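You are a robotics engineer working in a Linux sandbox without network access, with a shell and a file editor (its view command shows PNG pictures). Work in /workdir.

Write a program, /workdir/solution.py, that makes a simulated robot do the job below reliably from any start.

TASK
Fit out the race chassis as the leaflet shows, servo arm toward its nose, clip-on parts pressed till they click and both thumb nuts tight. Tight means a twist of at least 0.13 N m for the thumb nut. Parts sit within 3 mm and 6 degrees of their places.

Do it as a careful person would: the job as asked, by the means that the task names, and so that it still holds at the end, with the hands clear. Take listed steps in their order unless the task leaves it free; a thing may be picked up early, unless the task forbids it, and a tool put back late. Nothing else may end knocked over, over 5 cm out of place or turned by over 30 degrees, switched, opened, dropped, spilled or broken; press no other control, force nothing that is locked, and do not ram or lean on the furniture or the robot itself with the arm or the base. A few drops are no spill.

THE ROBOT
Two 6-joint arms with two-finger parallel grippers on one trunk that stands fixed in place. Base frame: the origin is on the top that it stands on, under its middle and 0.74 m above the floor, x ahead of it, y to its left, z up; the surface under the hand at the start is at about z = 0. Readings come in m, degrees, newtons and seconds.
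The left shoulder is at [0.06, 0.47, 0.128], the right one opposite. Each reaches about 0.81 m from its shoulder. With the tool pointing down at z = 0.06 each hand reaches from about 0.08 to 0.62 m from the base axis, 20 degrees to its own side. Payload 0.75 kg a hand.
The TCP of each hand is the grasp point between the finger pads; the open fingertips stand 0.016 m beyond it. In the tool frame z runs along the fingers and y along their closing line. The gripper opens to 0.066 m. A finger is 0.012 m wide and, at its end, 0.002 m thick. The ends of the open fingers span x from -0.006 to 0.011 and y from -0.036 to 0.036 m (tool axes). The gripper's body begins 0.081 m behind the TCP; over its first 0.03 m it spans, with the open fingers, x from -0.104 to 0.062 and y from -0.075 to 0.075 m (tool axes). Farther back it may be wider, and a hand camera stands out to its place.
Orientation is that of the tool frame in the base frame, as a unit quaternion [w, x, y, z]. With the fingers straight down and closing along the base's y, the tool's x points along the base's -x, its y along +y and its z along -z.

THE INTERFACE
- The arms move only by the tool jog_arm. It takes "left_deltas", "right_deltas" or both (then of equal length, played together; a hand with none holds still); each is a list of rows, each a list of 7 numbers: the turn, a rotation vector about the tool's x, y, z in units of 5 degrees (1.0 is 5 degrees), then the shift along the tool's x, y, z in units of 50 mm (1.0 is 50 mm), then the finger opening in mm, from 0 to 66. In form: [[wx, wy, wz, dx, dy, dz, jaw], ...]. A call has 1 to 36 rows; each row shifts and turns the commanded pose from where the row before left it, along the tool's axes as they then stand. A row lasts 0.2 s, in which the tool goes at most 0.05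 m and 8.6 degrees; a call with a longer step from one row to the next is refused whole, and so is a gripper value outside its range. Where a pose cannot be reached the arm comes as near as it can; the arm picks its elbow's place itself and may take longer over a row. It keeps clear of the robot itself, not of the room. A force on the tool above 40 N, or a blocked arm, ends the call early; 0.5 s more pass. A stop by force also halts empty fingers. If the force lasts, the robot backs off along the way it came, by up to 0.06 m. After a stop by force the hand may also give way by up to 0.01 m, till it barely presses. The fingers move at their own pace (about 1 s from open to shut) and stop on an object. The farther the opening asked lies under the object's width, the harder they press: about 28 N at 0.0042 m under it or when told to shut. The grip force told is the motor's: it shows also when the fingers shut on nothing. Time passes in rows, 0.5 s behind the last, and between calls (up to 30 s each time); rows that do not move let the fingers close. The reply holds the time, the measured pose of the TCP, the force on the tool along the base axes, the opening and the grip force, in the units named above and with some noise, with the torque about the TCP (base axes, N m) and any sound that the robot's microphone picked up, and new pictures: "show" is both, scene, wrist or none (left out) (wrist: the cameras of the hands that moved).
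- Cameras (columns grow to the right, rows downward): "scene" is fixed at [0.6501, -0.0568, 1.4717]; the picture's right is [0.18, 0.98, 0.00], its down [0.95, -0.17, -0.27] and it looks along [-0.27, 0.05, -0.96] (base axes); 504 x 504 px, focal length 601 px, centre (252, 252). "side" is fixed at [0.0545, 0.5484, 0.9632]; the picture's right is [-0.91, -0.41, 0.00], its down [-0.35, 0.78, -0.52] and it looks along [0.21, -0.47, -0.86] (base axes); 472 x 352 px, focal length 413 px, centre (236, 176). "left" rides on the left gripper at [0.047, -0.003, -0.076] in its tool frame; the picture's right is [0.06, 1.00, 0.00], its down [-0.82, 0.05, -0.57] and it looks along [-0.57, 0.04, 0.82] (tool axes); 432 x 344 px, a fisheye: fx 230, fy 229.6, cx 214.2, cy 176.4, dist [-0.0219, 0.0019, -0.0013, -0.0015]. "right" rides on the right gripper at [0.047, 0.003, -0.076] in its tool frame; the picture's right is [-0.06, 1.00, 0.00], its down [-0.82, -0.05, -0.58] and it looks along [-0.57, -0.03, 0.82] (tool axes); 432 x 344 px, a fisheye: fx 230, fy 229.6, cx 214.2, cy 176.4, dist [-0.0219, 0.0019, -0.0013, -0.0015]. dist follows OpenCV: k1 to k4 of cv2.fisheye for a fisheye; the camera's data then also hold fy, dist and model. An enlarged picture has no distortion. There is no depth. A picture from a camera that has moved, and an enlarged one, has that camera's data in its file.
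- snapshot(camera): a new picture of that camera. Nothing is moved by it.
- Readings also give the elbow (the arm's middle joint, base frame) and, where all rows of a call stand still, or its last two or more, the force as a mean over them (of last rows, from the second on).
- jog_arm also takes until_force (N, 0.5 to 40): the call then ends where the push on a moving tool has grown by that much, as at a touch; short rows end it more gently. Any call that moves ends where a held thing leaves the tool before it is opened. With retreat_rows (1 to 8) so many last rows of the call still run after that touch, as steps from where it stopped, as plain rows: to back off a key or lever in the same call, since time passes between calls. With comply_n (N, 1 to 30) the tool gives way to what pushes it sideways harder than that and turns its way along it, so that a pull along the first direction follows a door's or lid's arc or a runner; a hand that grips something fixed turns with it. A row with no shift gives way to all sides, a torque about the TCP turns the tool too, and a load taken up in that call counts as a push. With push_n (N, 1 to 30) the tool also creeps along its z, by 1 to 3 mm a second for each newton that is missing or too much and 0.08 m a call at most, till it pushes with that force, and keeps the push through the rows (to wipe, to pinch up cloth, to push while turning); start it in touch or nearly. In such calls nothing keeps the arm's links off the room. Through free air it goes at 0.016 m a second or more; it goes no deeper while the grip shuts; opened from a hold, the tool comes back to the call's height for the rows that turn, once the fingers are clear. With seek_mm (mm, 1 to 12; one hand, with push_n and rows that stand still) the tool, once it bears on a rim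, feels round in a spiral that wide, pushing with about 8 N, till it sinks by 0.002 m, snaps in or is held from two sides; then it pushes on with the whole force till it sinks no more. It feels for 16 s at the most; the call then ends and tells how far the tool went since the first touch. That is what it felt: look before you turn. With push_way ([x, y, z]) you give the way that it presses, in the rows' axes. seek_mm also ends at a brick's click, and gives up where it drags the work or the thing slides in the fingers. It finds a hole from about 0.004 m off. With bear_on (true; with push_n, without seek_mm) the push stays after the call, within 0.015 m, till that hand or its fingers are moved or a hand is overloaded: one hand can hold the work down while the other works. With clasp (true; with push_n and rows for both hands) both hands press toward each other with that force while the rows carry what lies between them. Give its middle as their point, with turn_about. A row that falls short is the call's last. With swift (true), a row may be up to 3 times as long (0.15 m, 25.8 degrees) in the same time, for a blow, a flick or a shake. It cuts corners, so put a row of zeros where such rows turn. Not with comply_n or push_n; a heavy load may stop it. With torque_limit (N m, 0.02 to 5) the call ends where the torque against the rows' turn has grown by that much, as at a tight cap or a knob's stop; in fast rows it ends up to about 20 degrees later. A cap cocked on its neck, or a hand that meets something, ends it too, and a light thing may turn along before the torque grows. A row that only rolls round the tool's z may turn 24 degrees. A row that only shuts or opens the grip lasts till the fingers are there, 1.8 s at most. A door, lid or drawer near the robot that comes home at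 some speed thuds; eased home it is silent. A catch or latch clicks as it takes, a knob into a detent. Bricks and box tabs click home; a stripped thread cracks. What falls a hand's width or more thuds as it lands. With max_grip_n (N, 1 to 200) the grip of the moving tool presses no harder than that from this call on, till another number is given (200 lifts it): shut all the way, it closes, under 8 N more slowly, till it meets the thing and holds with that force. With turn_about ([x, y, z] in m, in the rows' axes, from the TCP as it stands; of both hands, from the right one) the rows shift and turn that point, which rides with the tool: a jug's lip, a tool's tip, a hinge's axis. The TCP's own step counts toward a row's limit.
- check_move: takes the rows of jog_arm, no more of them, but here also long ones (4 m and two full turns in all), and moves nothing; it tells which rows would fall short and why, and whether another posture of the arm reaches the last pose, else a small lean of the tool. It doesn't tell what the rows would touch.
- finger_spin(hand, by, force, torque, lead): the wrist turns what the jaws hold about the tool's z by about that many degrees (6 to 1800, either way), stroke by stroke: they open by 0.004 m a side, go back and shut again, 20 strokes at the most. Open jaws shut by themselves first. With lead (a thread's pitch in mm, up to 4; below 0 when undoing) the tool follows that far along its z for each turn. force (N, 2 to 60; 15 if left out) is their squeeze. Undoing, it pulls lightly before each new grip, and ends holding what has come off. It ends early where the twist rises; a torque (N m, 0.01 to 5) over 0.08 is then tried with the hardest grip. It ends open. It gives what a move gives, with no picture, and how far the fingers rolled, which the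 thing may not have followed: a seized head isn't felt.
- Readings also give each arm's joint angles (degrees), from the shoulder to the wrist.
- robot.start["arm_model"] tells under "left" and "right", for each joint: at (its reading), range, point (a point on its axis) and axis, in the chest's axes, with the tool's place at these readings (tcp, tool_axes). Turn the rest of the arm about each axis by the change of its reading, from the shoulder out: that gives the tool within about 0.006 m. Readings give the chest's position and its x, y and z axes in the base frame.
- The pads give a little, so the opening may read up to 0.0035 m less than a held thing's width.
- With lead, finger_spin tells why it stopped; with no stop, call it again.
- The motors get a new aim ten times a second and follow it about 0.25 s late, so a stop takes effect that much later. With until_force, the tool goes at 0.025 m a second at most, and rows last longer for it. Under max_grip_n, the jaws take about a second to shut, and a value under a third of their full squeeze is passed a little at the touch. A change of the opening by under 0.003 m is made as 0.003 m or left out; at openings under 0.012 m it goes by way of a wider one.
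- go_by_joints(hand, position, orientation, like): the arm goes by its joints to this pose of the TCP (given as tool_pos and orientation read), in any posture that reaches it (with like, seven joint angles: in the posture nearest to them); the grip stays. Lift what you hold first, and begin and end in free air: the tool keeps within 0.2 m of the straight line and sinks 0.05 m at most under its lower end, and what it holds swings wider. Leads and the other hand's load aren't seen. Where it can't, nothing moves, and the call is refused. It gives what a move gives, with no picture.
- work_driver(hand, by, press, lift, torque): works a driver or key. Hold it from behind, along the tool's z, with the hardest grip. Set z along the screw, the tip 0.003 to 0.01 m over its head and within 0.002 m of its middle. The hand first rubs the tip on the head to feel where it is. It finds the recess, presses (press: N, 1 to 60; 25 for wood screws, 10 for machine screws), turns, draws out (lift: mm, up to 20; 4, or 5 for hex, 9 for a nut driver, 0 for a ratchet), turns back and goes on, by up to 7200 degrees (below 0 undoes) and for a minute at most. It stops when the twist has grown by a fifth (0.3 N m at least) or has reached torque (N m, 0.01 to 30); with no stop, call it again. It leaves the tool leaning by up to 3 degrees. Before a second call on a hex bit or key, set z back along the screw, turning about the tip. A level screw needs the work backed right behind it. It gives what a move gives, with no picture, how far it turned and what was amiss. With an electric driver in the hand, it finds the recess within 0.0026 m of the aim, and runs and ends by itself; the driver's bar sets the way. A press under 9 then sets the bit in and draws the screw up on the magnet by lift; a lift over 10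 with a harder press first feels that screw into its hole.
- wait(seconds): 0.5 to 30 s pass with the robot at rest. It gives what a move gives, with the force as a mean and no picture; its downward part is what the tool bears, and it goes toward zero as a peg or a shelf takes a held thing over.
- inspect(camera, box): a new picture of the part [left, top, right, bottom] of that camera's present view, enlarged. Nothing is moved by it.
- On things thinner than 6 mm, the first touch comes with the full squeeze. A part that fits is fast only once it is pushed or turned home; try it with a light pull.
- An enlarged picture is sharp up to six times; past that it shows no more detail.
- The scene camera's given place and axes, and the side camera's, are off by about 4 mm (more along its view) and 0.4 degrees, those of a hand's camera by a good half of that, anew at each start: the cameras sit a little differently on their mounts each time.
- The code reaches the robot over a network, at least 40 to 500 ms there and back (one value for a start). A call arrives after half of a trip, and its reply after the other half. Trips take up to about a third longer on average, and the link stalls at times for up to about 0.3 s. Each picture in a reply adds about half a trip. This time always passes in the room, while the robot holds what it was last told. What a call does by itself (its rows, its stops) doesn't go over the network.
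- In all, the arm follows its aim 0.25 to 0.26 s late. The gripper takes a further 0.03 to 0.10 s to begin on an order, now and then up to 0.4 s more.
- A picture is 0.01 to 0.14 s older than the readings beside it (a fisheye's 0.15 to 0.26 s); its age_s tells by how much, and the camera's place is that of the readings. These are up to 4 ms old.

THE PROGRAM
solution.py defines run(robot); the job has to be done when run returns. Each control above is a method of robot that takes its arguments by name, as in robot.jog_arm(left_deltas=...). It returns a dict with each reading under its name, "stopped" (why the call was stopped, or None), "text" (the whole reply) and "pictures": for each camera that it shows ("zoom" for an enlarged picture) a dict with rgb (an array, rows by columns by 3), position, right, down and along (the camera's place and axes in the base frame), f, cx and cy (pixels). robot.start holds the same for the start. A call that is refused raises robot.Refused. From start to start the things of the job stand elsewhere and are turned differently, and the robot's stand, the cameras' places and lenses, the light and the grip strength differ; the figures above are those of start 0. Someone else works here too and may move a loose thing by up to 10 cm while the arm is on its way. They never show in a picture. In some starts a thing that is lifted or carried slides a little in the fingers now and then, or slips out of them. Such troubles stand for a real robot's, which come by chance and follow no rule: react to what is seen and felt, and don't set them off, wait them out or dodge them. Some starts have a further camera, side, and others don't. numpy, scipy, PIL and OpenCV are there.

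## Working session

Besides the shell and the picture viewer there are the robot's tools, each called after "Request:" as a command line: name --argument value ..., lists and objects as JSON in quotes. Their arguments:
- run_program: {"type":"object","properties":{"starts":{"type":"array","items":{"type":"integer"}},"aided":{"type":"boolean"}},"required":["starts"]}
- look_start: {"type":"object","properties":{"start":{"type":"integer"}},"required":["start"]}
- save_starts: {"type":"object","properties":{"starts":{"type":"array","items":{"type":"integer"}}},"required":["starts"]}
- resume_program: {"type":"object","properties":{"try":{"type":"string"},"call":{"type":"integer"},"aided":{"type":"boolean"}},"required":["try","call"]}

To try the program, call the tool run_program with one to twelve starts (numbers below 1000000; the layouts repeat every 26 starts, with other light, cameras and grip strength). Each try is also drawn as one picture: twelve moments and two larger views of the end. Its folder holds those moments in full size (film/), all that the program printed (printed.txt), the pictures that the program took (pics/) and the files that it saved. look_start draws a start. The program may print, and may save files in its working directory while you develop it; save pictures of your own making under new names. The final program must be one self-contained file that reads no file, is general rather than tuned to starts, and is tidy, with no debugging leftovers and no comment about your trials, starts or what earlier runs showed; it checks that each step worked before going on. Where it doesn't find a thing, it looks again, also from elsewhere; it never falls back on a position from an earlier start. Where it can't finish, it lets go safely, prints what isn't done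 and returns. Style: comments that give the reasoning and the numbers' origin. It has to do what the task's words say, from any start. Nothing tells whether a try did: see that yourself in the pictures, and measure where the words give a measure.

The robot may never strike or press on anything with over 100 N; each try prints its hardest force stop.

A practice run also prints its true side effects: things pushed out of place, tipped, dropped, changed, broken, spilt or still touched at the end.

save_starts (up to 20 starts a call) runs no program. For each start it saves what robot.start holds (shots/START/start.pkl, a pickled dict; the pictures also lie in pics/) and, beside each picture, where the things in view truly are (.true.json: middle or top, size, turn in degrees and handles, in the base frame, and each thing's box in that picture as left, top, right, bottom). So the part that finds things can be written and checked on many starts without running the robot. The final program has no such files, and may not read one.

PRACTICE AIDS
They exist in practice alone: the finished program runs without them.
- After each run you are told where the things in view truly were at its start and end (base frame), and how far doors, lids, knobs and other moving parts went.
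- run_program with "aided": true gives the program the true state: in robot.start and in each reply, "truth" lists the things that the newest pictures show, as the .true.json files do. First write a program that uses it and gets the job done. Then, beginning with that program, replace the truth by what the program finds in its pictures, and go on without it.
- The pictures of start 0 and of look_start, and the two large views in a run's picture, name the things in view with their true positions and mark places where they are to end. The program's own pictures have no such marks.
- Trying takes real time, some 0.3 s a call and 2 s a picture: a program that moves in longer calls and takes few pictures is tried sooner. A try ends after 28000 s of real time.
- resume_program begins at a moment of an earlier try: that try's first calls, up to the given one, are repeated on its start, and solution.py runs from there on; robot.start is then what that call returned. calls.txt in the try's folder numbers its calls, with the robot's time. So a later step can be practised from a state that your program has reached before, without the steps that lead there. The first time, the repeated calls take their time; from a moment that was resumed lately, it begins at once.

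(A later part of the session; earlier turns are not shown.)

Request:
run_program --starts '[194,195,196,197,198,199,200,201,202,203,204,205]'

```text
start 194: the program ran to its end; ended at 2070 s after 962 calls; force stops 0; side effects: none; picture: runs/060_start194/film.png
truly, at the start (base frame, m): steering servo middle [0.289, 0.275, 0.028], turned 113.0 degrees; radio receiver middle [0.298, 0.225, 0.014], turned -89.0 degrees; speed controller middle [0.458, 0.14, 0.017], turned -15.0 degrees; brushless motor middle [0.248, -0.633, 0.018], turned -83.0 degrees; race battery middle [0.35, -0.506, 0.019], turned -58.0 degrees; battery brace middle [0.573, -0.519, 0.01], turned -26.0 degrees; buggy wing middle [0.352, -0.395, 0.02], turned -72.0 degrees; servo arm middle [0.378, 0.158, 0.013], turned -89.0 degrees; receiver cover middle [0.296, 0.127, 0.017], turned 84.0 degrees; cooling fan middle [0.369, 0.235, 0.012], turned 55.0 degrees; heat sink middle [0.482, -0.455, 0.022], turned 177.0 degrees; thumb nut middle [0.525, 0.175, 0.013], turned -137.0 degrees; thumb nut middle [0.366, 0.109, 0.008], turned 93.0 degrees; wing clamp middle [0.45, 0.241, 0.013], turned -134.0 degrees; race chassis middle [0.375, -0.115, 0.052], turned -90.0 degrees; radio parts board middle [0.411, 0.198, 0.003], turned -89.0 degrees
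truly, at the end (base frame, m): steering servo middle [0.373, -0.003, 0.05], turned -90.0 degrees; radio receiver middle [0.345, -0.047, 0.036], turned -90.0 degrees; speed controller middle [0.402, -0.047, 0.039], turned -90.0 degrees; brushless motor middle [0.367, -0.177, 0.046], turned -90.0 degrees; race battery middle [0.373, -0.116, 0.041], turned -90.0 degrees; battery brace middle [0.373, -0.115, 0.06], turned -90.0 degrees; buggy wing middle [0.373, -0.304, 0.101], turned -90.0 degrees; servo arm middle [0.384, 0.005, 0.074], turned -90.0 degrees; receiver cover middle [0.345, -0.047, 0.039], turned 90.0 degrees; cooling fan middle [0.402, -0.047, 0.053], turned 180.0 degrees; heat sink middle [0.374, -0.177, 0.055], turned -90.0 degrees; thumb nut middle [0.434, -0.115, 0.063], turned -21.0 degrees; thumb nut middle [0.314, -0.115, 0.063], turned 67.0 degrees; wing clamp middle [0.374, -0.291, 0.097], turned -90.0 degrees; blue phase plug middle [0.282, 0.471, 0.006], turned 90.0 degrees; sensor plug middle [0.284, 0.427, 0.006], turned 90.0 degrees
The chassis is fitted out.

start 195: the program ran to its end; ended at 2061 s after 1058 calls; force stops 0; side effects: none; picture: runs/060_start195/film.png
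truly, at the start (base frame, m): steering servo middle [0.211, 0.361, 0.028], turned -94.0 degrees; radio receiver middle [0.441, 0.469, 0.014], turned -84.0 degrees; speed controller middle [0.417, 0.372, 0.017], turned -63.0 degrees; brushless motor middle [0.234, -0.271, 0.024], turned -90.0 degrees; race battery middle [0.196, -0.19, 0.018], turned -75.0 degrees; battery brace middle [0.43, -0.304, 0.014], turned 35.0 degrees; buggy wing middle [0.411, -0.188, 0.02], turned -90.0 degrees; servo arm middle [0.251, 0.407, 0.013], turned -6.0 degrees; receiver cover middle [0.269, 0.457, 0.017], turned 24.0 degrees; cooling fan middle [0.481, 0.315, 0.006], turned 53.0 degrees; heat sink middle [0.312, -0.317, 0.019], turned 152.0 degrees; thumb nut middle [0.204, 0.481, 0.013], turned 102.0 degrees; thumb nut middle [0.253, 0.315, 0.009], turned -132.0 degrees; wing clamp middle [0.378, 0.453, 0.013], turned 88.0 degrees; radio parts board middle [0.317, 0.398, 0.003], turned -94.0 degrees; sensor lead middle [0.338, 0.606, 0.003]
truly, at the end (base frame, m): steering servo middle [0.324, 0.2, 0.05], turned -90.0 degrees; radio receiver middle [0.295, 0.156, 0.036], turned -90.0 degrees; speed controller middle [0.353, 0.155, 0.039], turned -90.0 degrees; brushless motor middle [0.317, 0.025, 0.046], turned -90.0 degrees; race battery middle [0.324, 0.088, 0.041], turned -90.0 degrees; battery brace middle [0.323, 0.088, 0.06], turned 90.0 degrees; buggy wing middle [0.325, -0.101, 0.101], turned -90.0 degrees; servo arm middle [0.334, 0.208, 0.074], turned -91.0 degrees; receiver cover middle [0.295, 0.155, 0.039], turned -91.0 degrees; cooling fan middle [0.353, 0.155, 0.053], turned 90.0 degrees; heat sink middle [0.324, 0.025, 0.055], turned 90.0 degrees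; thumb nut middle [0.264, 0.087, 0.063], turned -93.0 degrees; thumb nut middle [0.384, 0.087, 0.063], turned 37.0 degrees; wing clamp middle [0.324, -0.089, 0.097], turned -90.0 degrees; radio parts board middle [0.317, 0.398, 0.003], turned -94.0 degrees; sensor plug middle [0.235, 0.585, 0.006], turned 90.0 degrees
nut: out of reach; trying again
The chassis is fitted out.

start 196: the program ran to its end; ended at 1845 s after 958 calls; force stops 0; side effects: none; picture: runs/060_start196/film.png
truly, at the start (base frame, m): steering servo middle [0.439, 0.367, 0.028], turned 141.0 degrees; radio receiver middle [0.217, 0.364, 0.014], turned -87.0 degrees; speed controller middle [0.464, 0.274, 0.017], turned -48.0 degrees; brushless motor middle [0.264, -0.341, 0.024], turned -93.0 degrees; race battery middle [0.235, -0.249, 0.019], turned 36.0 degrees; battery brace middle [0.495, -0.372, 0.014], turned 174.0 degrees; buggy wing middle [0.45, -0.256, 0.02], turned 87.0 degrees; servo arm middle [0.269, 0.263, 0.013], turned -56.0 degrees; receiver cover middle [0.283, 0.37, 0.017], turned -87.0 degrees; cooling fan middle [0.368, 0.432, 0.01], turned -159.0 degrees; heat sink middle [0.355, -0.318, 0.022], turned 163.0 degrees; thumb nut middle [0.219, 0.424, 0.008], turned 52.0 degrees; thumb nut middle [0.318, 0.279, 0.013], turned 18.0 degrees; wing clamp middle [0.437, 0.448, 0.008], turned 84.0 degrees; race chassis middle [0.325, 0.035, 0.052], turned -90.0 degrees; set-up jig middle [0.325, 0.046, 0.007], turned -90.0 degrees
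truly, at the end (base frame, m): steering servo middle [0.324, 0.15, 0.05], turned -90.0 degrees; radio receiver middle [0.295, 0.106, 0.036], turned -90.0 degrees; speed controller middle [0.353, 0.106, 0.039], turned 90.0 degrees; brushless motor middle [0.317, -0.024, 0.046], turned -90.0 degrees; race battery middle [0.324, 0.038, 0.041], turned -90.0 degrees; battery brace middle [0.324, 0.037, 0.06], turned -90.0 degrees; buggy wing middle [0.324, -0.151, 0.101], turned -90.0 degrees; servo arm middle [0.334, 0.158, 0.074], turned -89.0 degrees; receiver cover middle [0.295, 0.106, 0.039], turned 90.0 degrees; cooling fan middle [0.353, 0.106, 0.053], turned 90.0 degrees; heat sink middle [0.324, -0.024, 0.055], turned 90.0 degrees; thumb nut middle [0.264, 0.038, 0.063], turned 144.0 degrees; thumb nut middle [0.384, 0.038, 0.063], turned 64.0 degrees; wing clamp middle [0.324, -0.138, 0.097], turned -90.0 degrees; sensor plug middle [0.234, 0.535, 0.006], turned 90.0 degrees; sensor plug middle [0.234, 0.577, 0.006], turned 90.0 degrees
cover: it isn't where it was; trying again
The chassis is fitted out.

start 197: the program ran to its end; ended at 2098 s after 907 calls; force stops 0; side effects: none; picture: runs/060_start197/film.png
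truly, at the start (base frame, m): steering servo middle [0.233, 0.32, 0.028], turned -82.0 degrees; radio receiver middle [0.324, 0.429, 0.012], turned -159.0 degrees; speed controller middle [0.383, 0.317, 0.017], turned -13.0 degrees; brushless motor middle [0.235, -0.321, 0.024], turned -90.0 degrees; race battery middle [0.207, -0.222, 0.019], turned -106.0 degrees; battery brace middle [0.301, -0.307, 0.014], turned -177.0 degrees; buggy wing middle [0.411, -0.238, 0.02], turned -90.0 degrees; servo arm middle [0.403, 0.38, 0.013], turned 161.0 degrees; receiver cover middle [0.3, 0.371, 0.017], turned -88.0 degrees; cooling fan middle [0.463, 0.308, 0.012], turned 13.0 degrees; heat sink middle [0.429, -0.373, 0.019], turned -61.0 degrees; thumb nut middle [0.231, 0.384, 0.013], turned -10.0 degrees; thumb nut middle [0.435, 0.257, 0.009], turned -179.0 degrees; wing clamp middle [0.461, 0.387, 0.013], turned -60.0 degrees; race chassis middle [0.325, 0.035, 0.052], turned -90.0 degrees; radio parts board middle [0.347, 0.34, 0.003], turned -88.0 degrees
truly, at the end (base frame, m): steering servo middle [0.324, 0.149, 0.05], turned -90.0 degrees; radio receiver middle [0.295, 0.105, 0.036], turned -90.0 degrees; speed controller middle [0.354, 0.105, 0.039], turned -90.0 degrees; brushless motor middle [0.317, -0.025, 0.046], turned -90.0 degrees; race battery middle [0.324, 0.037, 0.041], turned -90.0 degrees; battery brace middle [0.323, 0.037, 0.06], turned 90.0 degrees; buggy wing middle [0.323, -0.152, 0.101], turned -90.0 degrees; servo arm middle [0.334, 0.157, 0.074], turned -87.0 degrees; receiver cover middle [0.295, 0.105, 0.039], turned -90.0 degrees; cooling fan middle [0.354, 0.105, 0.053], turned 90.0 degrees; heat sink middle [0.324, -0.026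, 0.055], turned -90.0 degrees; thumb nut middle [0.384, 0.037, 0.063], turned -125.0 degrees; thumb nut middle [0.264, 0.037, 0.063], turned -156.0 degrees; wing clamp middle [0.324, -0.139, 0.097], turned -90.0 degrees; sensor plug middle [0.234, 0.535, 0.006], turned 90.0 degrees; sensor plug middle [0.234, 0.577, 0.006], turned 90.0 degrees
The chassis is fitted out.

start 198: the program ran to its end; ended at 2325 s after 1084 calls; force stops 0; side effects: none; picture: runs/060_start198/film.png
truly, at the start (base frame, m): steering servo middle [0.216, 0.231, 0.028], turned 61.0 degrees; radio receiver middle [0.219, 0.31, 0.014], turned 61.0 degrees; speed controller middle [0.359, 0.225, 0.017], turned 92.0 degrees; brushless motor middle [0.284, -0.404, 0.024], turned -42.0 degrees; race battery middle [0.241, -0.284, 0.019], turned -92.0 degrees; battery brace middle [0.429, -0.364, 0.014], turned -92.0 degrees; buggy wing middle [0.396, -0.271, 0.02], turned -89.0 degrees; servo arm middle [0.421, 0.229, 0.013], turned 37.0 degrees; receiver cover middle [0.272, 0.336, 0.017], turned -87.0 degrees; cooling fan middle [0.215, 0.36, 0.012], turned -83.0 degrees; heat sink middle [0.392, -0.421, 0.019], turned -146.0 degrees; thumb nut middle [0.33, 0.375, 0.013], turned -36.0 degrees; thumb nut middle [0.477, 0.212, 0.009], turned -178.0 degrees; wing clamp middle [0.445, 0.296, 0.013], turned 67.0 degrees; race chassis middle [0.325, -0.015, 0.052], turned -90.0 degrees; set-up jig middle [0.325, -0.004, 0.007], turned -90.0 degrees
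truly, at the end (base frame, m): steering servo middle [0.325, 0.098, 0.05], turned -90.0 degrees; radio receiver middle [0.296, 0.054, 0.036], turned -90.0 degrees; speed controller middle [0.354, 0.054, 0.039], turned 90.0 degrees; brushless motor middle [0.318, -0.076, 0.046], turned -90.0 degrees; race battery middle [0.324, -0.014, 0.041], turned -90.0 degrees; battery brace middle [0.324, -0.015, 0.06], turned 90.0 degrees; buggy wing middle [0.325, -0.202, 0.101], turned -90.0 degrees; servo arm middle [0.335, 0.106, 0.074], turned -88.0 degrees; receiver cover middle [0.296, 0.054, 0.039], turned -90.0 degrees; cooling fan middle [0.354, 0.054, 0.053], turned 180.0 degrees; heat sink middle [0.325, -0.076, 0.055], turned 90.0 degrees; thumb nut middle [0.265, -0.014, 0.063], turned 114.0 degrees; thumb nut middle [0.385, -0.014, 0.063], turned 42.0 degrees; wing clamp middle [0.325, -0.19, 0.097], turned -90.0 degrees; sensor plug middle [0.235, 0.485, 0.006], turned 90.0 degrees; sensor plug middle [0.235, 0.527, 0.006], turned 90.0 degrees
nut: the fingers don't get round it; trying again
The chassis is fitted out.

start 199: the program ran to its end; ended at 1865 s after 981 calls; force stops 0; side effects: none; picture: runs/060_start199/film.png
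truly, at the start (base frame, m): steering servo middle [0.223, 0.299, 0.028], turned -89.0 degrees; radio receiver middle [0.21, 0.345, 0.014], turned -86.0 degrees; speed controller middle [0.364, 0.321, 0.017], turned -46.0 degrees; brushless motor middle [0.299, -0.34, 0.024], turned -8.0 degrees; race battery middle [0.196, -0.256, 0.019], turned -79.0 degrees; battery brace middle [0.515, -0.359, 0.008], turned 151.0 degrees; buggy wing middle [0.38, -0.262, 0.02], turned -91.0 degrees; servo arm middle [0.446, 0.265, 0.007], turned -92.0 degrees; receiver cover middle [0.268, 0.428, 0.016], turned 1.0 degrees; cooling fan middle [0.304, 0.33, 0.012], turned -124.0 degrees; heat sink middle [0.365, -0.35, 0.022], turned -83.0 degrees; thumb nut middle [0.332, 0.432, 0.01], turned -90.0 degrees; thumb nut middle [0.48, 0.328, 0.007], turned 6.0 degrees; wing clamp middle [0.456, 0.377, 0.013], turned -123.0 degrees; race chassis middle [0.325, 0.035, 0.052], turned -90.0 degrees; set-up jig middle [0.325, 0.046, 0.007], turned -90.0 degrees
truly, at the end (base frame, m): steering servo middle [0.324, 0.149, 0.05], turned -90.0 degrees; radio receiver middle [0.295, 0.105, 0.036], turned -90.0 degrees; speed controller middle [0.353, 0.105, 0.039], turned -90.0 degrees; brushless motor middle [0.318, -0.025, 0.046], turned -90.0 degrees; race battery middle [0.324, 0.037, 0.041], turned -90.0 degrees; battery brace middle [0.323, 0.036, 0.06], turned 90.0 degrees; buggy wing middle [0.324, -0.151, 0.101], turned -90.0 degrees; servo arm middle [0.334, 0.157, 0.074], turned -90.0 degrees; receiver cover middle [0.295, 0.105, 0.039], turned -90.0 degrees; cooling fan middle [0.353, 0.105, 0.053], turned 0.0 degrees; heat sink middle [0.324, -0.025, 0.055], turned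 90.0 degrees; thumb nut middle [0.264, 0.037, 0.063], turned -134.0 degrees; thumb nut middle [0.384, 0.037, 0.063], turned 96.0 degrees; wing clamp middle [0.324, -0.139, 0.097], turned -90.0 degrees; sensor plug middle [0.235, 0.535, 0.006], turned 90.0 degrees; sensor plug middle [0.235, 0.577, 0.006], turned 90.0 degrees
The chassis is fitted out.

start 200: the program ran to its end; ended at 1736 s after 912 calls; force stops 0; side effects: none; picture: runs/060_start200/film.png
truly, at the start (base frame, m): steering servo middle [0.209, 0.362, 0.028], turned 81.0 degrees; radio receiver middle [0.209, 0.317, 0.014], turned -86.0 degrees; speed controller middle [0.336, 0.262, 0.017], turned -178.0 degrees; brushless motor middle [0.188, -0.375, 0.024], turned -90.0 degrees; race battery middle [0.201, -0.31, 0.019], turned -101.0 degrees; battery brace middle [0.448, -0.36, 0.014], turned 82.0 degrees; buggy wing middle [0.364, -0.292, 0.02], turned -90.0 degrees; servo arm middle [0.285, 0.266, 0.013], turned -151.0 degrees; receiver cover middle [0.288, 0.378, 0.016], turned 101.0 degrees; cooling fan middle [0.359, 0.37, 0.012], turned -161.0 degrees; heat sink middle [0.261, -0.422, 0.019], turned -123.0 degrees; thumb nut middle [0.461, 0.235, 0.013], turned 97.0 degrees; thumb nut middle [0.436, 0.32, 0.013], turned -119.0 degrees; wing clamp middle [0.221, 0.264, 0.013], turned 52.0 degrees; race chassis middle [0.325, -0.015, 0.052], turned -90.0 degrees; set-up jig middle [0.325, -0.004, 0.007], turned -90.0 degrees
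truly, at the end (base frame, m): steering servo middle [0.325, 0.098, 0.05], turned -90.0 degrees; radio receiver middle [0.295, 0.055, 0.036], turned -90.0 degrees; speed controller middle [0.353, 0.055, 0.039], turned 90.0 degrees; brushless motor middle [0.318, -0.075, 0.046], turned -90.0 degrees; race battery middle [0.324, -0.014, 0.041], turned -90.0 degrees; battery brace middle [0.324, -0.014, 0.06], turned -90.0 degrees; buggy wing middle [0.324, -0.202, 0.101], turned -90.0 degrees; servo arm middle [0.335, 0.106, 0.074], turned -90.0 degrees; receiver cover middle [0.295, 0.055, 0.039], turned 90.0 degrees; cooling fan middle [0.353, 0.055, 0.053], turned 180.0 degrees; heat sink middle [0.324, -0.075, 0.055], turned 90.0 degrees; thumb nut middle [0.264, -0.013, 0.063], turned 140.0 degrees; thumb nut middle [0.384, -0.014, 0.063], turned -92.0 degrees; wing clamp middle [0.324, -0.189, 0.097], turned 90.0 degrees; sensor plug middle [0.235, 0.485, 0.006], turned 90.0 degrees; sensor plug middle [0.235, 0.527, 0.006], turned 90.0 degrees
The chassis is fitted out.

start 201: the program ran to its end; ended at 1841 s after 945 calls; force stops 0; side effects: none; picture: runs/060_start201/film.png
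truly, at the start (base frame, m): steering servo middle [0.423, 0.245, 0.028], turned 163.0 degrees; radio receiver middle [0.299, 0.212, 0.013], turned -49.0 degrees; speed controller middle [0.21, 0.388, 0.015], turned -165.0 degrees; brushless motor middle [0.217, -0.365, 0.024], turned -90.0 degrees; race battery middle [0.236, -0.281, 0.019], turned -90.0 degrees; battery brace middle [0.509, -0.39, 0.013], turned 51.0 degrees; buggy wing middle [0.394, -0.281, 0.02], turned -90.0 degrees; servo arm middle [0.294, 0.28, 0.013], turned -136.0 degrees; receiver cover middle [0.298, 0.367, 0.017], turned -62.0 degrees; cooling fan middle [0.361, 0.33, 0.012], turned -90.0 degrees; heat sink middle [0.324, -0.403, 0.019], turned 68.0 degrees; thumb nut middle [0.469, 0.3, 0.013], turned 39.0 degrees; thumb nut middle [0.364, 0.384, 0.008], turned 74.0 degrees; wing clamp middle [0.476, 0.359, 0.012], turned -118.0 degrees; race chassis middle [0.325, -0.015, 0.052], turned -90.0 degrees; radio parts board middle [0.337, 0.296, 0.003], turned -90.0 degrees
truly, at the end (base frame, m): steering servo middle [0.325, 0.099, 0.05], turned -90.0 degrees; radio receiver middle [0.296, 0.055, 0.036], turned -90.0 degrees; speed controller middle [0.354, 0.054, 0.039], turned 90.0 degrees; brushless motor middle [0.318, -0.075, 0.046], turned -90.0 degrees; race battery middle [0.325, -0.013, 0.041], turned -90.0 degrees; battery brace middle [0.325, -0.014, 0.06], turned 90.0 degrees; buggy wing middle [0.324, -0.202, 0.101], turned -90.0 degrees; servo arm middle [0.335, 0.107, 0.074], turned -90.0 degrees; receiver cover middle [0.296, 0.055, 0.039], turned -90.0 degrees; cooling fan middle [0.354, 0.054, 0.053], turned -90.0 degrees; heat sink middle [0.325, -0.075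, 0.055], turned -90.0 degrees; thumb nut middle [0.265, -0.013, 0.063], turned 145.0 degrees; thumb nut middle [0.385, -0.013, 0.063], turned -72.0 degrees; wing clamp middle [0.324, -0.189, 0.097], turned -90.0 degrees; sensor plug middle [0.234, 0.485, 0.006], turned 90.0 degrees; sensor plug middle [0.234, 0.527, 0.006], turned 90.0 degrees
The chassis is fitted out.

start 202: the program ran to its end; ended at 2040 s after 997 calls; force stops 0; side effects: none; picture: runs/060_start202/film.png
truly, at the start (base frame, m): steering servo middle [0.27, 0.365, 0.028], turned -79.0 degrees; radio receiver middle [0.266, 0.43, 0.014], turned -11.0 degrees; speed controller middle [0.353, 0.378, 0.017], turned -55.0 degrees; brushless motor middle [0.276, -0.303, 0.024], turned -84.0 degrees; race battery middle [0.278, -0.218, 0.019], turned -144.0 degrees; battery brace middle [0.466, -0.314, 0.014], turned 113.0 degrees; buggy wing middle [0.477, -0.224, 0.02], turned 106.0 degrees; servo arm middle [0.49, 0.487, 0.013], turned -9.0 degrees; receiver cover middle [0.351, 0.455, 0.017], turned 62.0 degrees; cooling fan middle [0.451, 0.381, 0.012], turned -107.0 degrees; heat sink middle [0.35, -0.319, 0.022], turned -35.0 degrees; thumb nut middle [0.53, 0.335, 0.007], turned 157.0 degrees; thumb nut middle [0.399, 0.483, 0.013], turned -62.0 degrees; wing clamp middle [0.437, 0.424, 0.013], turned -85.0 degrees; radio parts board middle [0.363, 0.428, 0.003], turned -79.0 degrees; sensor lead middle [0.388, 0.606, 0.003]
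truly, at the end (base frame, m): steering servo middle [0.374, 0.198, 0.05], turned -90.0 degrees; radio receiver middle [0.346, 0.154, 0.036], turned -90.0 degrees; speed controller middle [0.403, 0.154, 0.039], turned 90.0 degrees; brushless motor middle [0.368, 0.024, 0.046], turned -90.0 degrees; race battery middle [0.375, 0.086, 0.041], turned -90.0 degrees; battery brace middle [0.375, 0.087, 0.06], turned -90.0 degrees; buggy wing middle [0.375, -0.102, 0.101], turned -89.0 degrees; servo arm middle [0.384, 0.206, 0.074], turned -90.0 degrees; receiver cover middle [0.346, 0.154, 0.039], turned 90.0 degrees; cooling fan middle [0.403, 0.154, 0.053], turned 0.0 degrees; heat sink middle [0.375, 0.024, 0.055], turned -91.0 degrees; thumb nut middle [0.315, 0.086, 0.063], turned 15.0 degrees; thumb nut middle [0.435, 0.086, 0.063], turned 68.0 degrees; wing clamp middle [0.375, -0.09, 0.097], turned 90.0 degrees; sensor plug middle [0.285, 0.585, 0.006], turned 90.0 degrees; radio parts board middle [0.363, 0.428, 0.003], turned -79.0 degrees
The chassis is fitted out.

start 203: the program ran to its end; ended at 1900 s after 935 calls; force stops 0; side effects: none; picture: runs/060_start203/film.png
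truly, at the start (base frame, m): steering servo middle [0.282, 0.301, 0.028], turned -90.0 degrees; radio receiver middle [0.274, 0.373, 0.014], turned -90.0 degrees; speed controller middle [0.462, 0.289, 0.017], turned 91.0 degrees; brushless motor middle [0.36, -0.396, 0.021], turned -57.0 degrees; race battery middle [0.261, -0.248, 0.019], turned -92.0 degrees; battery brace middle [0.526, -0.371, 0.013], turned -95.0 degrees; buggy wing middle [0.419, -0.254, 0.02], turned -92.0 degrees; servo arm middle [0.48, 0.391, 0.013], turned 32.0 degrees; receiver cover middle [0.34, 0.377, 0.017], turned -90.0 degrees; cooling fan middle [0.426, 0.347, 0.012], turned 179.0 degrees; heat sink middle [0.393, -0.354, 0.022], turned 113.0 degrees; thumb nut middle [0.334, 0.433, 0.009], turned -15.0 degrees; thumb nut middle [0.277, 0.432, 0.009], turned 56.0 degrees; wing clamp middle [0.422, 0.435, 0.01], turned -93.0 degrees; race chassis middle [0.375, 0.035, 0.052], turned -90.0 degrees; set-up jig middle [0.375, 0.046, 0.007], turned -90.0 degrees
truly, at the end (base frame, m): steering servo middle [0.374, 0.149, 0.05], turned -90.0 degrees; radio receiver middle [0.345, 0.105, 0.036], turned -90.0 degrees; speed controller middle [0.403, 0.105, 0.039], turned 90.0 degrees; brushless motor middle [0.368, -0.025, 0.046], turned -90.0 degrees; race battery middle [0.375, 0.036, 0.041], turned -90.0 degrees; battery brace middle [0.374, 0.037, 0.06], turned -90.0 degrees; buggy wing middle [0.374, -0.152, 0.101], turned -90.0 degrees; servo arm middle [0.384, 0.157, 0.074], turned -90.0 degrees; receiver cover middle [0.345, 0.105, 0.039], turned -90.0 degrees; cooling fan middle [0.403, 0.105, 0.053], turned 90.0 degrees; heat sink middle [0.375, -0.025, 0.055], turned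 -90.0 degrees; thumb nut middle [0.434, 0.037, 0.063], turned -40.0 degrees; thumb nut middle [0.314, 0.037, 0.063], turned -14.0 degrees; wing clamp middle [0.375, -0.139, 0.097], turned -90.0 degrees; sensor plug middle [0.285, 0.535, 0.006], turned 90.0 degrees; sensor plug middle [0.285, 0.577, 0.006], turned 90.0 degrees
The chassis is fitted out.

start 204: the program ran to its end; ended at 2334 s after 1064 calls; force stops 0; side effects: none; picture: runs/060_start204/film.png
truly, at the start (base frame, m): steering servo middle [0.265, 0.178, 0.028], turned -14.0 degrees; radio receiver middle [0.261, 0.279, 0.014], turned 104.0 degrees; speed controller middle [0.445, 0.157, 0.017], turned -180.0 degrees; brushless motor middle [0.24, -0.493, 0.024], turned -87.0 degrees; race battery middle [0.405, -0.505, 0.019], turned -3.0 degrees; battery brace middle [0.528, -0.503, 0.013], turned 75.0 degrees; buggy wing middle [0.412, -0.402, 0.02], turned -87.0 degrees; servo arm middle [0.338, 0.128, 0.013], turned 106.0 degrees; receiver cover middle [0.345, 0.217, 0.017], turned 54.0 degrees; cooling fan middle [0.463, 0.275, 0.01], turned -36.0 degrees; heat sink middle [0.332, -0.49, 0.022], turned -87.0 degrees; thumb nut middle [0.52, 0.115, 0.009], turned 148.0 degrees; thumb nut middle [0.501, 0.192, 0.013], turned -165.0 degrees; wing clamp middle [0.528, 0.25, 0.012], turned -133.0 degrees; race chassis middle [0.375, -0.115, 0.052], turned -90.0 degrees; radio parts board middle [0.382, 0.193, 0.003], turned -92.0 degrees
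truly, at the end (base frame, m): steering servo middle [0.374, -0.002, 0.05], turned -90.0 degrees; radio receiver middle [0.346, -0.046, 0.036], turned -90.0 degrees; speed controller middle [0.404, -0.046, 0.039], turned 90.0 degrees; brushless motor middle [0.368, -0.176, 0.046], turned -90.0 degrees; race battery middle [0.374, -0.115, 0.041], turned -90.0 degrees; battery brace middle [0.375, -0.114, 0.06], turned 90.0 degrees; buggy wing middle [0.375, -0.303, 0.101], turned -90.0 degrees; servo arm middle [0.384, 0.006, 0.074], turned -90.0 degrees; receiver cover middle [0.345, -0.046, 0.039], turned 90.0 degrees; cooling fan middle [0.404, -0.046, 0.053], turned -90.0 degrees; heat sink middle [0.375, -0.176, 0.055], turned 90.0 degrees; thumb nut middle [0.314, -0.114, 0.063], turned -14.0 degrees; thumb nut middle [0.434, -0.114, 0.063], turned -105.0 degrees; wing clamp middle [0.375, -0.29, 0.097], turned -90.0 degrees; blue phase plug middle [0.282, 0.471, 0.006], turned 90.0 degrees; sensor plug middle [0.285, 0.427, 0.006], turned 90.0 degrees
cover: it isn't where it was; trying again
The chassis is fitted out.

start 205: the program ran to its end; ended at 1972 s after 942 calls; force stops 0; side effects: none; picture: runs/060_start205/film.png
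truly, at the start (base frame, m): steering servo middle [0.274, 0.242, 0.028], turned 30.0 degrees; radio receiver middle [0.302, 0.331, 0.014], turned -106.0 degrees; speed controller middle [0.431, 0.209, 0.017], turned -117.0 degrees; brushless motor middle [0.271, -0.435, 0.024], turned -86.0 degrees; race battery middle [0.284, -0.351, 0.019], turned -86.0 degrees; battery brace middle [0.506, -0.455, 0.014], turned -29.0 degrees; buggy wing middle [0.442, -0.34, 0.02], turned -86.0 degrees; servo arm middle [0.336, 0.234, 0.013], turned -94.0 degrees; receiver cover middle [0.367, 0.315, 0.017], turned -106.0 degrees; cooling fan middle [0.473, 0.258, 0.012], turned -19.0 degrees; heat sink middle [0.416, -0.426, 0.022], turned 96.0 degrees; thumb nut middle [0.524, 0.178, 0.008], turned 88.0 degrees; thumb nut middle [0.408, 0.332, 0.013], turned 99.0 degrees; wing clamp middle [0.527, 0.255, 0.013], turned 176.0 degrees; race chassis middle [0.375, -0.065, 0.052], turned -90.0 degrees; set-up jig middle [0.375, -0.054, 0.007], turned -90.0 degrees
truly, at the end (base frame, m): steering servo middle [0.374, 0.047, 0.05], turned -90.0 degrees; radio receiver middle [0.345, 0.004, 0.036], turned -91.0 degrees; speed controller middle [0.403, 0.004, 0.039], turned 90.0 degrees; brushless motor middle [0.368, -0.127, 0.046], turned -90.0 degrees; race battery middle [0.374, -0.065, 0.041], turned -90.0 degrees; battery brace middle [0.374, -0.065, 0.06], turned 90.0 degrees; buggy wing middle [0.374, -0.253, 0.101], turned -90.0 degrees; servo arm middle [0.384, 0.055, 0.074], turned -90.0 degrees; receiver cover middle [0.345, 0.003, 0.039], turned -90.0 degrees; cooling fan middle [0.403, 0.004, 0.053], turned 180.0 degrees; heat sink middle [0.374, -0.127,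 0.055], turned 90.0 degrees; thumb nut middle [0.314, -0.065, 0.063], turned -35.0 degrees; thumb nut middle [0.434, -0.065, 0.063], turned -67.0 degrees; wing clamp middle [0.374, -0.241, 0.097], turned -90.0 degrees; sensor plug middle [0.285, 0.435, 0.006], turned 90.0 degrees; sensor plug middle [0.285, 0.477, 0.006], turned 90.0 degrees
receiver: it isn't where it was; trying again
The chassis is fitted out.
```

```bash
cd /workdir && cat src/k_job.py | head -400
```

```text
# ----------------------------------------------------------------------------
# The job
# ----------------------------------------------------------------------------

# The wrist turns from -STROKE to STROKE with a nut, which is one call; the fingers pass the
# nut at this opening.
STROKE, NUT_OPENING = 145.0, 27.0
# A nut is tight from 0.13 N m on, and the pads slip on it at about 0.2 N m. The studs are M5.
TWIST, PITCH = 0.15, 0.8
# The pads' friction holds a push of this share of the squeeze.
HOLDING = 0.56
# A firm squeeze would shoot a part away if a frail grip lost it.
FRAIL_SQUEEZE = 8
# Where a part catches, further tries go this far aside (tool axes); the camera judges x worst.
ASIDES = [(0, 0), (0.9, 0), (-0.9, 0), (0, 1), (0, -1), (1.7, 0), (-1.7, 0)]


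class Load:
    """A part between the fingers, and its pose T in the tool's frame."""

    def __init__(self, arm, part, T, width, frail):
        self.arm, self.part, self.width, self.frail = arm, part, width, frail
        self.T = self.expected = T
        self.spin_unknown = False

    @property
    def is_held(self):
        return self.arm.width > max(self.width - 7, 0.6)

    def thing(self):
        return self.part.shape, self.arm.tool @ self.T

    def fit_to(self, picture, others):
        """Fits the part to a picture whose camera is posed in the tool's frame.

        One picture tells the distance badly, so the pose that is expected from the pick counts
        for much, unless the part has clearly slid along the pads or turned between them.
        """
        shape, shifts, fits = self.part.shape, grid(steps(10, 1), [0], steps(13, 1)), []
        best = fit(shape, self.expected, [picture], 12, (1.2, 2, 1.5, 0.6, 0.7, 0.6), others)
        for spun in (self.T @ turn(Z * spin) for spin in self.part.spins):
            poses = [nudge(spun, np.r_[0, pitch, 0, 0, 0, 0], PAD)
                     for pitch in steps(24, min(8, 130 / shape.radius))]
            found = search(shape, poses, shifts, [picture], 0.6, others, keep=3)
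            fits.append(max((fit(shape, T, [picture], 12, (1.2, 5, 1.2, 3, 0.7, 3), others)
                             for T in [spun] + [T for _, T in found]), key=lambda f: f.support))
        # The servo arm's hub fits at any spin, and all the better if a finger would hide the lever.
        # So its spins are judged by the number of edges: the lever adds 10 to 20, and chance 3.
        has_lever = self.part.name == 'servo arm'
        slid = max(fits, key=weight_of if has_lever else lambda f: f.support)
        if slid.support > best.support + 0.04:
            best, self.expected = slid, slid.T
        self.spin_unknown = has_lever and weight_of(best) < np.median([weight_of(f) for f in fits]) + 6
        self.T = best.T
        return best


def misfit(part, T, seat):
    """How far a part is off its seat: sideways and upward (mm), and its turn (degrees)."""
    error = gap(inv(seat) @ T, pose(), part.shape.middle)
    # Any turn about its own axis is right for what is round.
    counts = {'nut': (1, 1, 0), 'motor': (0, 1, 1)}.get(part.name, 1)
    return length(error[3:5]), error[5], length(error[:3] * counts)


def has_entered(part, T, seat):
    """Whether a part is past what it could catch on, so that a push would take it home."""
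    sideways, upward, turned = misfit(part, T, seat)
    # Beside its stud, a nut would be 11 mm off at least.
    return (sideways < (9 if part.name == 'nut' else 4) and turned < 8
            and -5 < upward - part.rest < 0.6 * (part.entry - part.rest))


class Job(Bench):
    """The handling of the parts; load is what a hand holds, and doubts what may not be right."""

    def __init__(self, robot):
        super().__init__(robot)
        self.load, self.doubts, self.troubles = None, [], (Trouble, Stopped, robot.Refused)

    # Planning

    def route_of(self, part):
        """Parts are laid aside where both hands reach the table: midway between the pole's foot
        (55 mm in radius) and the jig's near edge (132 mm from the chassis' middle).
        """
        x, others = (self.chassis[0, 3] - 132 + 55) / 2, self.objects(part)[1:] + self.boards
        spots = [(x, 0), (x + 10, 100), (x + 10, -100), (x + 25, 200), (x + 25, -200)]
        free = [spot for spot in spots if all(
            shape.distance(apply(inv(T), [(*spot, 6)]))[0] > part.shape.radius + 8 for shape, T in others)]
        return Route(self.arms, part, self.obstacles(part), self.chassis, free or spots)

    def plan(self, route, failed):
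        """The next move of a part; failed: the grasps that have gone wrong."""
        part = route.part
        # Heights are seen to 2 mm only, but the part shows where the ground under it is.
        ground = clearance(apply(part.T, part.shape.corners), [(TABLE, pose())] + self.boards)
        source = Station(part, part.T, self.obstacles(part, ground if abs(ground) < 4 else 0))
        # Grasps within 20 degrees of a failed one are shunned too.
        turns = part.grasps[:, :3, :3]
        dislikes = sum(3.0 * (np.linalg.norm(turns - turns[k], axis=(1, 2)) < 0.5) for k in failed)
        move = route.first_move(source, dislikes)
        if move.arm is None:
            raise Trouble('there is no way to take it')
        self.note('plan', part.name, move.arm.name, 'stage %.0f' % tilt_of(move.target.T) if move.target.seat is None else 'seat', move.cost, 'pad', apply(part.grasps[move.grasp], PAD), 'w', part.widths[move.grasp], 'ground', ground, 'tilts', 180 - tilt_of(move.source.tools[move.grasp]), 180 - tilt_of(move.target.tools[move.grasp]))  # DEBUG
        return move

    # Taking

    def check_place(self, arm, part):
        """Looks once more from just before the grasp, where the camera errs as the fingers do."""
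        shape, point = part.shape, apply(part.T, part.shape.middle)
        picture = arm.zoom(point, 2 * shape.radius + 30)
        others = self.near(point, part) + [fingers_of(arm)]
        found = search(shape, [part.T], grid(steps(7, 0.7), steps(7, 0.7), [0]), [picture], 0.6, others)
        seen = max((fit(shape, T, [picture], 12, (1.5, 1.5, 1.5, 2, 2, 0.8), others)
                    for T in [part.T, found[0][1]]), key=lambda f: f.support)
        self.note('hover', seen.support, gap(seen.T, part.T, shape.middle))  # DEBUG
        self.show([picture], shape, seen.T)  # DEBUG
        if seen.support < 0.85 * part.clear:
            raise Trouble("it isn't where it was")
        part.is_at(seen.T)

    def look_in_hand(self):
        load = self.load
        arm, part = load.arm, load.part
        if not load.is_held:
            raise Trouble('it has slipped out')
        point = apply(arm.tool @ load.T, part.shape.middle)
        picture = arm.zoom(point, 2 * part.shape.radius + 22)
        picture.frame = arm.mount
        others = [(shape, inv(arm.tool) @ T) for shape, T in self.near(point, part) + [fingers_of(arm)]]
        before, expected = load.T, load.expected  # DEBUG
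        seen = load.fit_to(picture, others)
        self.note('in hand', seen.support, gap(seen.T, before, part.shape.middle), 'SLID' if load.expected is not expected else '', round(arm.width, 1))  # DEBUG
        self.show([picture], part.shape, seen.T, others)  # DEBUG
        self.keep('hand', part.name, before, expected, picture, arm.width, seen.T)  # DEBUG
        if seen.support < 0.7 * part.clear:
            raise Trouble("it isn't seen between the fingers")

    def way_out(self):
        """How far the load has to be drawn aside from under something, before it can go up."""
        load = self.load
        points = np.r_[apply(load.T, load.part.shape.point[::3]), hand_points(load.width)]
        points, things = apply(load.arm.tool, points), self.objects(load.part)
        least = min(clearance(points, things), 0) - 1

        def is_free(start, end):
            way = np.linspace(start, end, math.ceil(length(end - start) / 2.5) + 1)
            return all(clearance(points + step, things) > least for step in way)

        for distance in range(0, 91, 15):
            for heading in HEADINGS[:1 + 11 * (distance > 0)]:
                aside = heading[:3, 0] * distance + 4 * Z
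                if is_free(4 * Z, aside) and is_free(aside, aside + 100 * Z):
                    # The margin makes up for the 1 mm that was allowed for.
                    return heading[:3, 0] * (distance + 6) * (distance > 0)
        return np.zeros(3)

    def pick(self, part, move):
        """Takes a part as planned, lifts it, and looks how it lies in the hand."""
        arm, grasp, width = self.use(move.arm), part.grasps[move.grasp], part.widths[move.grasp]
        _, hover_jaw, jaw = move.source.known[arm, move.grasp]
        arm.travel(arm.raised(part.T @ grasp @ shift(z=-BACK_OFF), 0), hover_jaw)
        self.check_place(arm, part)
        tool = part.T @ grasp
        # The aim is put right while the fingertips are still 3 mm short of the part.
        depth = apply(inv(tool) @ part.T, part.shape.corners)[:, 2].min() - TIP[2]
        over = tool @ shift(z=max(depth - 3, -20))
        arm.glide(over, pace=8, jaw=jaw)
        arm.settle(over, within=1)
        arm.glide(tool @ shift(z=-1), pace=4, free=False)
        arm.settle(tool, tries=3)
        self.note('at grasp', gap(arm.tool, tool, TIP))  # DEBUG
        if length(gap(arm.tool, tool, TIP)[3:]) > 3.5:
            raise Trouble("the fingers don't get round it")
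        frail = part.frail[move.grasp]
        if frail:
            ground = apply(part.T, part.shape.corners)[:, 2].min()
            room = apply(tool, hand_points(arm.jaw))[:, 2].min() - ground
            arm.press(shift(z=-room - 0.5) @ tool, 1.5, TIP)
            self.note('grounded', room, gap(arm.tool, tool, TIP))  # DEBUG
        arm.ease()
        reached = arm.tool
        arm.set_jaw(0, FRAIL_SQUEEZE if frail else 200)
        self.note('width', arm.width, width, arm.reply[arm.name + '_grip_force'])  # DEBUG
        # The pads give by up to 3.5 mm.
        if not max(width - 4.5, 0.6) < arm.width < width + 4:
            raise Trouble('the fingers missed it')
        # The pads square the part up; only its place along them and its lean stay as they were.
        off = gap(inv(reached) @ part.T, inv(grasp), apply(grasp, PAD))
        self.load = Load(arm, part, nudge(inv(grasp), off * (0, 1, 0, 1, 0, 1), PAD), width, frail)
        part.T = None
        aside = self.way_out()
        if aside.any():
            self.note('way out', aside)  # DEBUG
            arm.lift(4)
            arm.glide(shift(*aside) @ arm.tool, pace=4, free=False)
        arm.lift(30)
        self.look_in_hand()

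    # Leaving

    def carrying_height(self, T):
        """A frail grip may well lose its load, so that goes as low as the things round it allow."""
        load = self.load
        points = np.r_[apply(load.T, load.part.shape.corners), hand_points(load.width)]
        for height in (45, 75, 110) if load.frail else ():
            if all(clearance(apply(load.arm.place(q), points), self.obstacles(load.part)) > 8
                   for q in load.arm.sweep(T, height)):
                return height
        return TRAVEL_HEIGHT

    def carry(self, route, target):
        """Takes the load to just above a station; to another one, if it slides too far for that."""
        load = self.load
        for _ in range(4):
            target, before = route.destination(load, target), load.T
            height = 15 if target.seat is None else load.part.entry + 10
            tool = load.arm.raised(shift(z=height) @ target.T @ inv(load.T), 0)
            load.arm.travel(tool, height=self.carrying_height(tool))
            self.look_in_hand()
            if load.part.shape.apart(load.T, before) < 2.5 or route.destination(load, target) is target:
                break
        return target

    def let_go(self, play):
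        load, self.load = self.load, None
        load.part.T, load.part.seen_by = load.arm.tool @ load.T, set()
        load.arm.ease(bearing=True)
        load.arm.set_jaw(load.width + play)
        load.arm.lift(30)

    def set_down(self, station):
        load, T = self.load, station.T
        arm, held = load.arm, load.T
        arm.glide(shift(z=5) @ T @ inv(held), pace=4)
        arm.settle(shift(z=4) @ T @ inv(held), held[:3, 3], within=1.5, tries=2)
        arm.press(shift(z=-1) @ T @ inv(held), 0.5 if load.frail else 3, held[:3, 3])
        self.note('set down', gap(arm.tool @ held, T))  # DEBUG
        self.let_go(14)
        load.part.T = station.rests

    @property
    def clicked(self):
        """A clip snaps as it takes, and pops if it is pulled off again."""
        return self.sounds[-1:] == ['snap']

    def look_past_load(self, seat):
        """Looks at a seat that the load would hide, with the hand moved aside by up to 50 mm."""
        load = self.load
        arm, part = load.arm, load.part
        over = shift(z=part.entry + 12) @ self.chassis @ seat @ inv(load.T)
        points = apply(self.chassis, [p for p in self.frame.point if length(p - seat[:3, 3]) < 35])

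        def hidden(tool):
            eye, things = apply(tool, arm.mount[:3, 3]), [(part.shape, tool @ load.T), fingers_of(arm, tool)]
            covered = [shape.hides(apply(inv(T), eye), apply(inv(T), points), 3) for shape, T in things]
            return np.any(covered, 0).sum() + 0.1 * length(gap(tool, over)[3:])

        tools = [shift(x, y) @ over for x, y in grid(steps(50, 12.5), steps(50, 12.5))]
        arm.glide(over, pace=6, free=False)
        arm.glide(min((T for T in tools if arm.solve(T) is not None), key=hidden, default=over), pace=6)
        self.look_at_chassis(arm, part, [load.thing()])
        arm.glide(over, pace=6)

    def look_under_load(self):
        load = self.load
        if not load.part.hides_seat:
            self.look_at_chassis(load.arm, load.part, [load.thing()])

    def hover(self, seat, aside):
        """Brings the load to just above its seat, judging both afresh as it comes down."""
        load = self.load
        arm, part = load.arm, load.part
        if part.hides_seat:
            self.look_past_load(seat)
        for height in (part.entry + 5, part.entry + 1.5):
            if height < part.entry + 2:
                self.look_in_hand()
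            if load.spin_unknown:
                raise Trouble("its lever isn't seen")
            self.look_under_load()
            tool = self.chassis @ seat @ shift(z=height) @ inv(load.T) @ shift(*aside)
            arm.glide(tool, pace=3)
            arm.settle(tool, load.T[:3, 3])
            self.note('over seat', gap(arm.tool @ load.T, self.chassis @ seat))  # DEBUG

    def insert(self, seat):
        """Lowers the load onto its seat and presses it in; lifts it and tries anew if it catches."""
        load = self.load
        arm, part = load.arm, load.part
        for aside in ASIDES:
            if not self.clicked:
                self.hover(seat, aside)
            tool = self.chassis @ seat @ shift(z=part.rest) @ inv(load.T) @ shift(*aside)
            for force in part.forces:
                # Going on where the part slides in the fingers would only set them on its host.
                if force < HOLDING * arm.squeeze and arm.tool[2, 3] > tool[2, 3] - 1.5:
                    arm.press(tool, force, load.T[:3, 3])
                    self.note('pressed', force, gap(arm.tool @ load.T, self.chassis @ seat), np.array(arm.reply[arm.name + '_contact_force']), self.sounds)  # DEBUG
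                if self.clicked:
                    return
            arm.ease(bearing=True)
            self.look_in_hand()
            self.look_under_load()
            self.note('seated', *misfit(part, arm.tool @ load.T, self.chassis @ seat))  # DEBUG
            if self.clicked or has_entered(part, arm.tool @ load.T, self.chassis @ seat):
                return
            arm.lift(part.entry + 8 - misfit(part, arm.tool @ load.T, self.chassis @ seat)[1])
            self.look_in_hand()
        raise Trouble("it doesn't go onto its seat")

    def upright_arm(self, point):
        """The arm that reaches a point with the least lean."""
        return self.use(max(self.arms, key=lambda arm: tilt_of(arm.standing(point, 0))
                            + 0.5 * (arm is self.active)))

    def press_home(self, part, seat):
        """Presses a clip from above with shut fingers, harder than a grip can.

        The part tilts till it lies flush with the fingertips, and jams from 7 degrees on;
        so the tool stands as upright as it can, and pushes along its own axis.
        """
        rise = part.entry + 4
        top = apply(self.chassis @ seat, (0, 0, part.shape.corners[:, 2].max()))
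        arm = self.upright_arm(top + rise * Z)
        arm.travel(arm.standing(top + (rise + 10) * Z, 0), OPEN)
        self.look_at_chassis(arm, part)
        top = apply(self.chassis @ seat, (0, 0, part.shape.corners[:, 2].max()))
        over = arm.standing(top + rise * Z, 0)
        arm.set_jaw(0)
        arm.glide(over, pace=4)
        arm.settle(over, within=0.6)
        arm.press(shift(z=-rise) @ over, 2, TIP)
        touching, joints = arm.aim, arm.joints
        for force in (10, 17, 22, 26):
            if not self.clicked:
                arm.play([touching + arm.yield_to(joints, over[:3, 2] * force, TIP)], hold=1)
                self.note('top press', arm.name, force, gap(arm.tool, shift(z=-rise) @ over, TIP), np.array(arm.reply[arm.name + '_contact_force']), self.sounds)  # DEBUG
        arm.ease()
        arm.lift(30)
        arm.set_jaw(40)

    def sits(self, part, seat, proud=0.0, askew=5.0):
        """Whether a part that was let go sits as it should; in doubt it is seen from more sides.

        Part and chassis are seen from the same posture, so that the arm's errors drop out.
        proud, askew: how far it may stand above its seat (mm), and be turned (degrees).
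        The limits lie a little inside the task's 3 mm and 6 degrees.
        """
        def is_right(T):
            sideways, upward, turned = misfit(part, T, self.chassis @ seat)
            self.note('sits', sideways, upward, turned)  # DEBUG
            return math.hypot(sideways, upward - np.clip(upward, 0, proud)) < 2.5 and turned < askew

        arm, shape, part.T = self.active, part.shape, self.chassis @ seat
        point = apply(part.T, shape.middle)
        for heading in (None, -45, 45):
            if heading is None or self.face(arm, point, 150 + shape.radius, 32, heading):
                self.look_at_chassis(arm, part)
                picture = arm.zoom(point, 2 * shape.radius + 24)
                others = self.near(point, part) + [fingers_of(arm)]
                poses = [self.chassis @ seat @ turn(Z * spin) for spin in part.spins]
                seen = max((fit(shape, T, [picture], 12, (2, 2, 2, 1.5, 1.5, 1.2), others) for T in poses),
                           key=weight_of)
                self.note('on seat', seen.support)  # DEBUG
                self.show([picture], shape, seen.T, others)  # DEBUG
                if seen.support > part.clear + 0.05 and is_right(seen.T):
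                    return True
        if not self.look_on_seat(arm, part):
            raise Trouble("it isn't seen on its seat")
        return is_right(part.T)

    # The nuts

    def look_at_nut(self, arm, part):
        """The nut's pose on its stud; it is upright there, at any height and spin."""
        shape, stud = part.shape, self.chassis @ part.seats[0]
        picture, others = arm.zoom(apply(stud, (0, 0, 8)), 48), [fingers_of(arm)]
        shifts = grid(steps(8, 0.7), steps(8, 0.7), np.arange(-1, 8, 1.4))
        # Ribs that are matched to their neighbours fit fairly well too, so each spin gets its own fit.
        found = [search(shape, [stud @ turn(Z * spin)], shifts, [picture], 0.35, others)[0][1]
                 for spin in part.spins]
        seen = max((fit(shape, T, [picture], reach, (0.3, 0.3, 5, 2, 2, 3), others)
                    for T in found for reach in (8, 4)), key=lambda f: f.support)
        self.note('nut', seen.support, gap(seen.T, stud))  # DEBUG
        self.show([picture], part.shape, seen.T, others)  # DEBUG
        self.keep('nut', stud, picture, arm.tool, arm.width)  # DEBUG
        if seen.support < part.clear:
            part.T, part.seat = self.place_of(part), None
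            raise Trouble("it isn't on its stud")
        # The strokes make the chassis creep, and the nut shows by how much.
        self.chassis = shift(*gap(seen.T, stud)[3:5]) @ self.chassis
        return seen.T

    def grip_nut(self, arm, part):
        """Grips the nut, and returns how high it still stands above its seat.

        The grip is centred anew for each stroke, or it would drag the chassis along.
```

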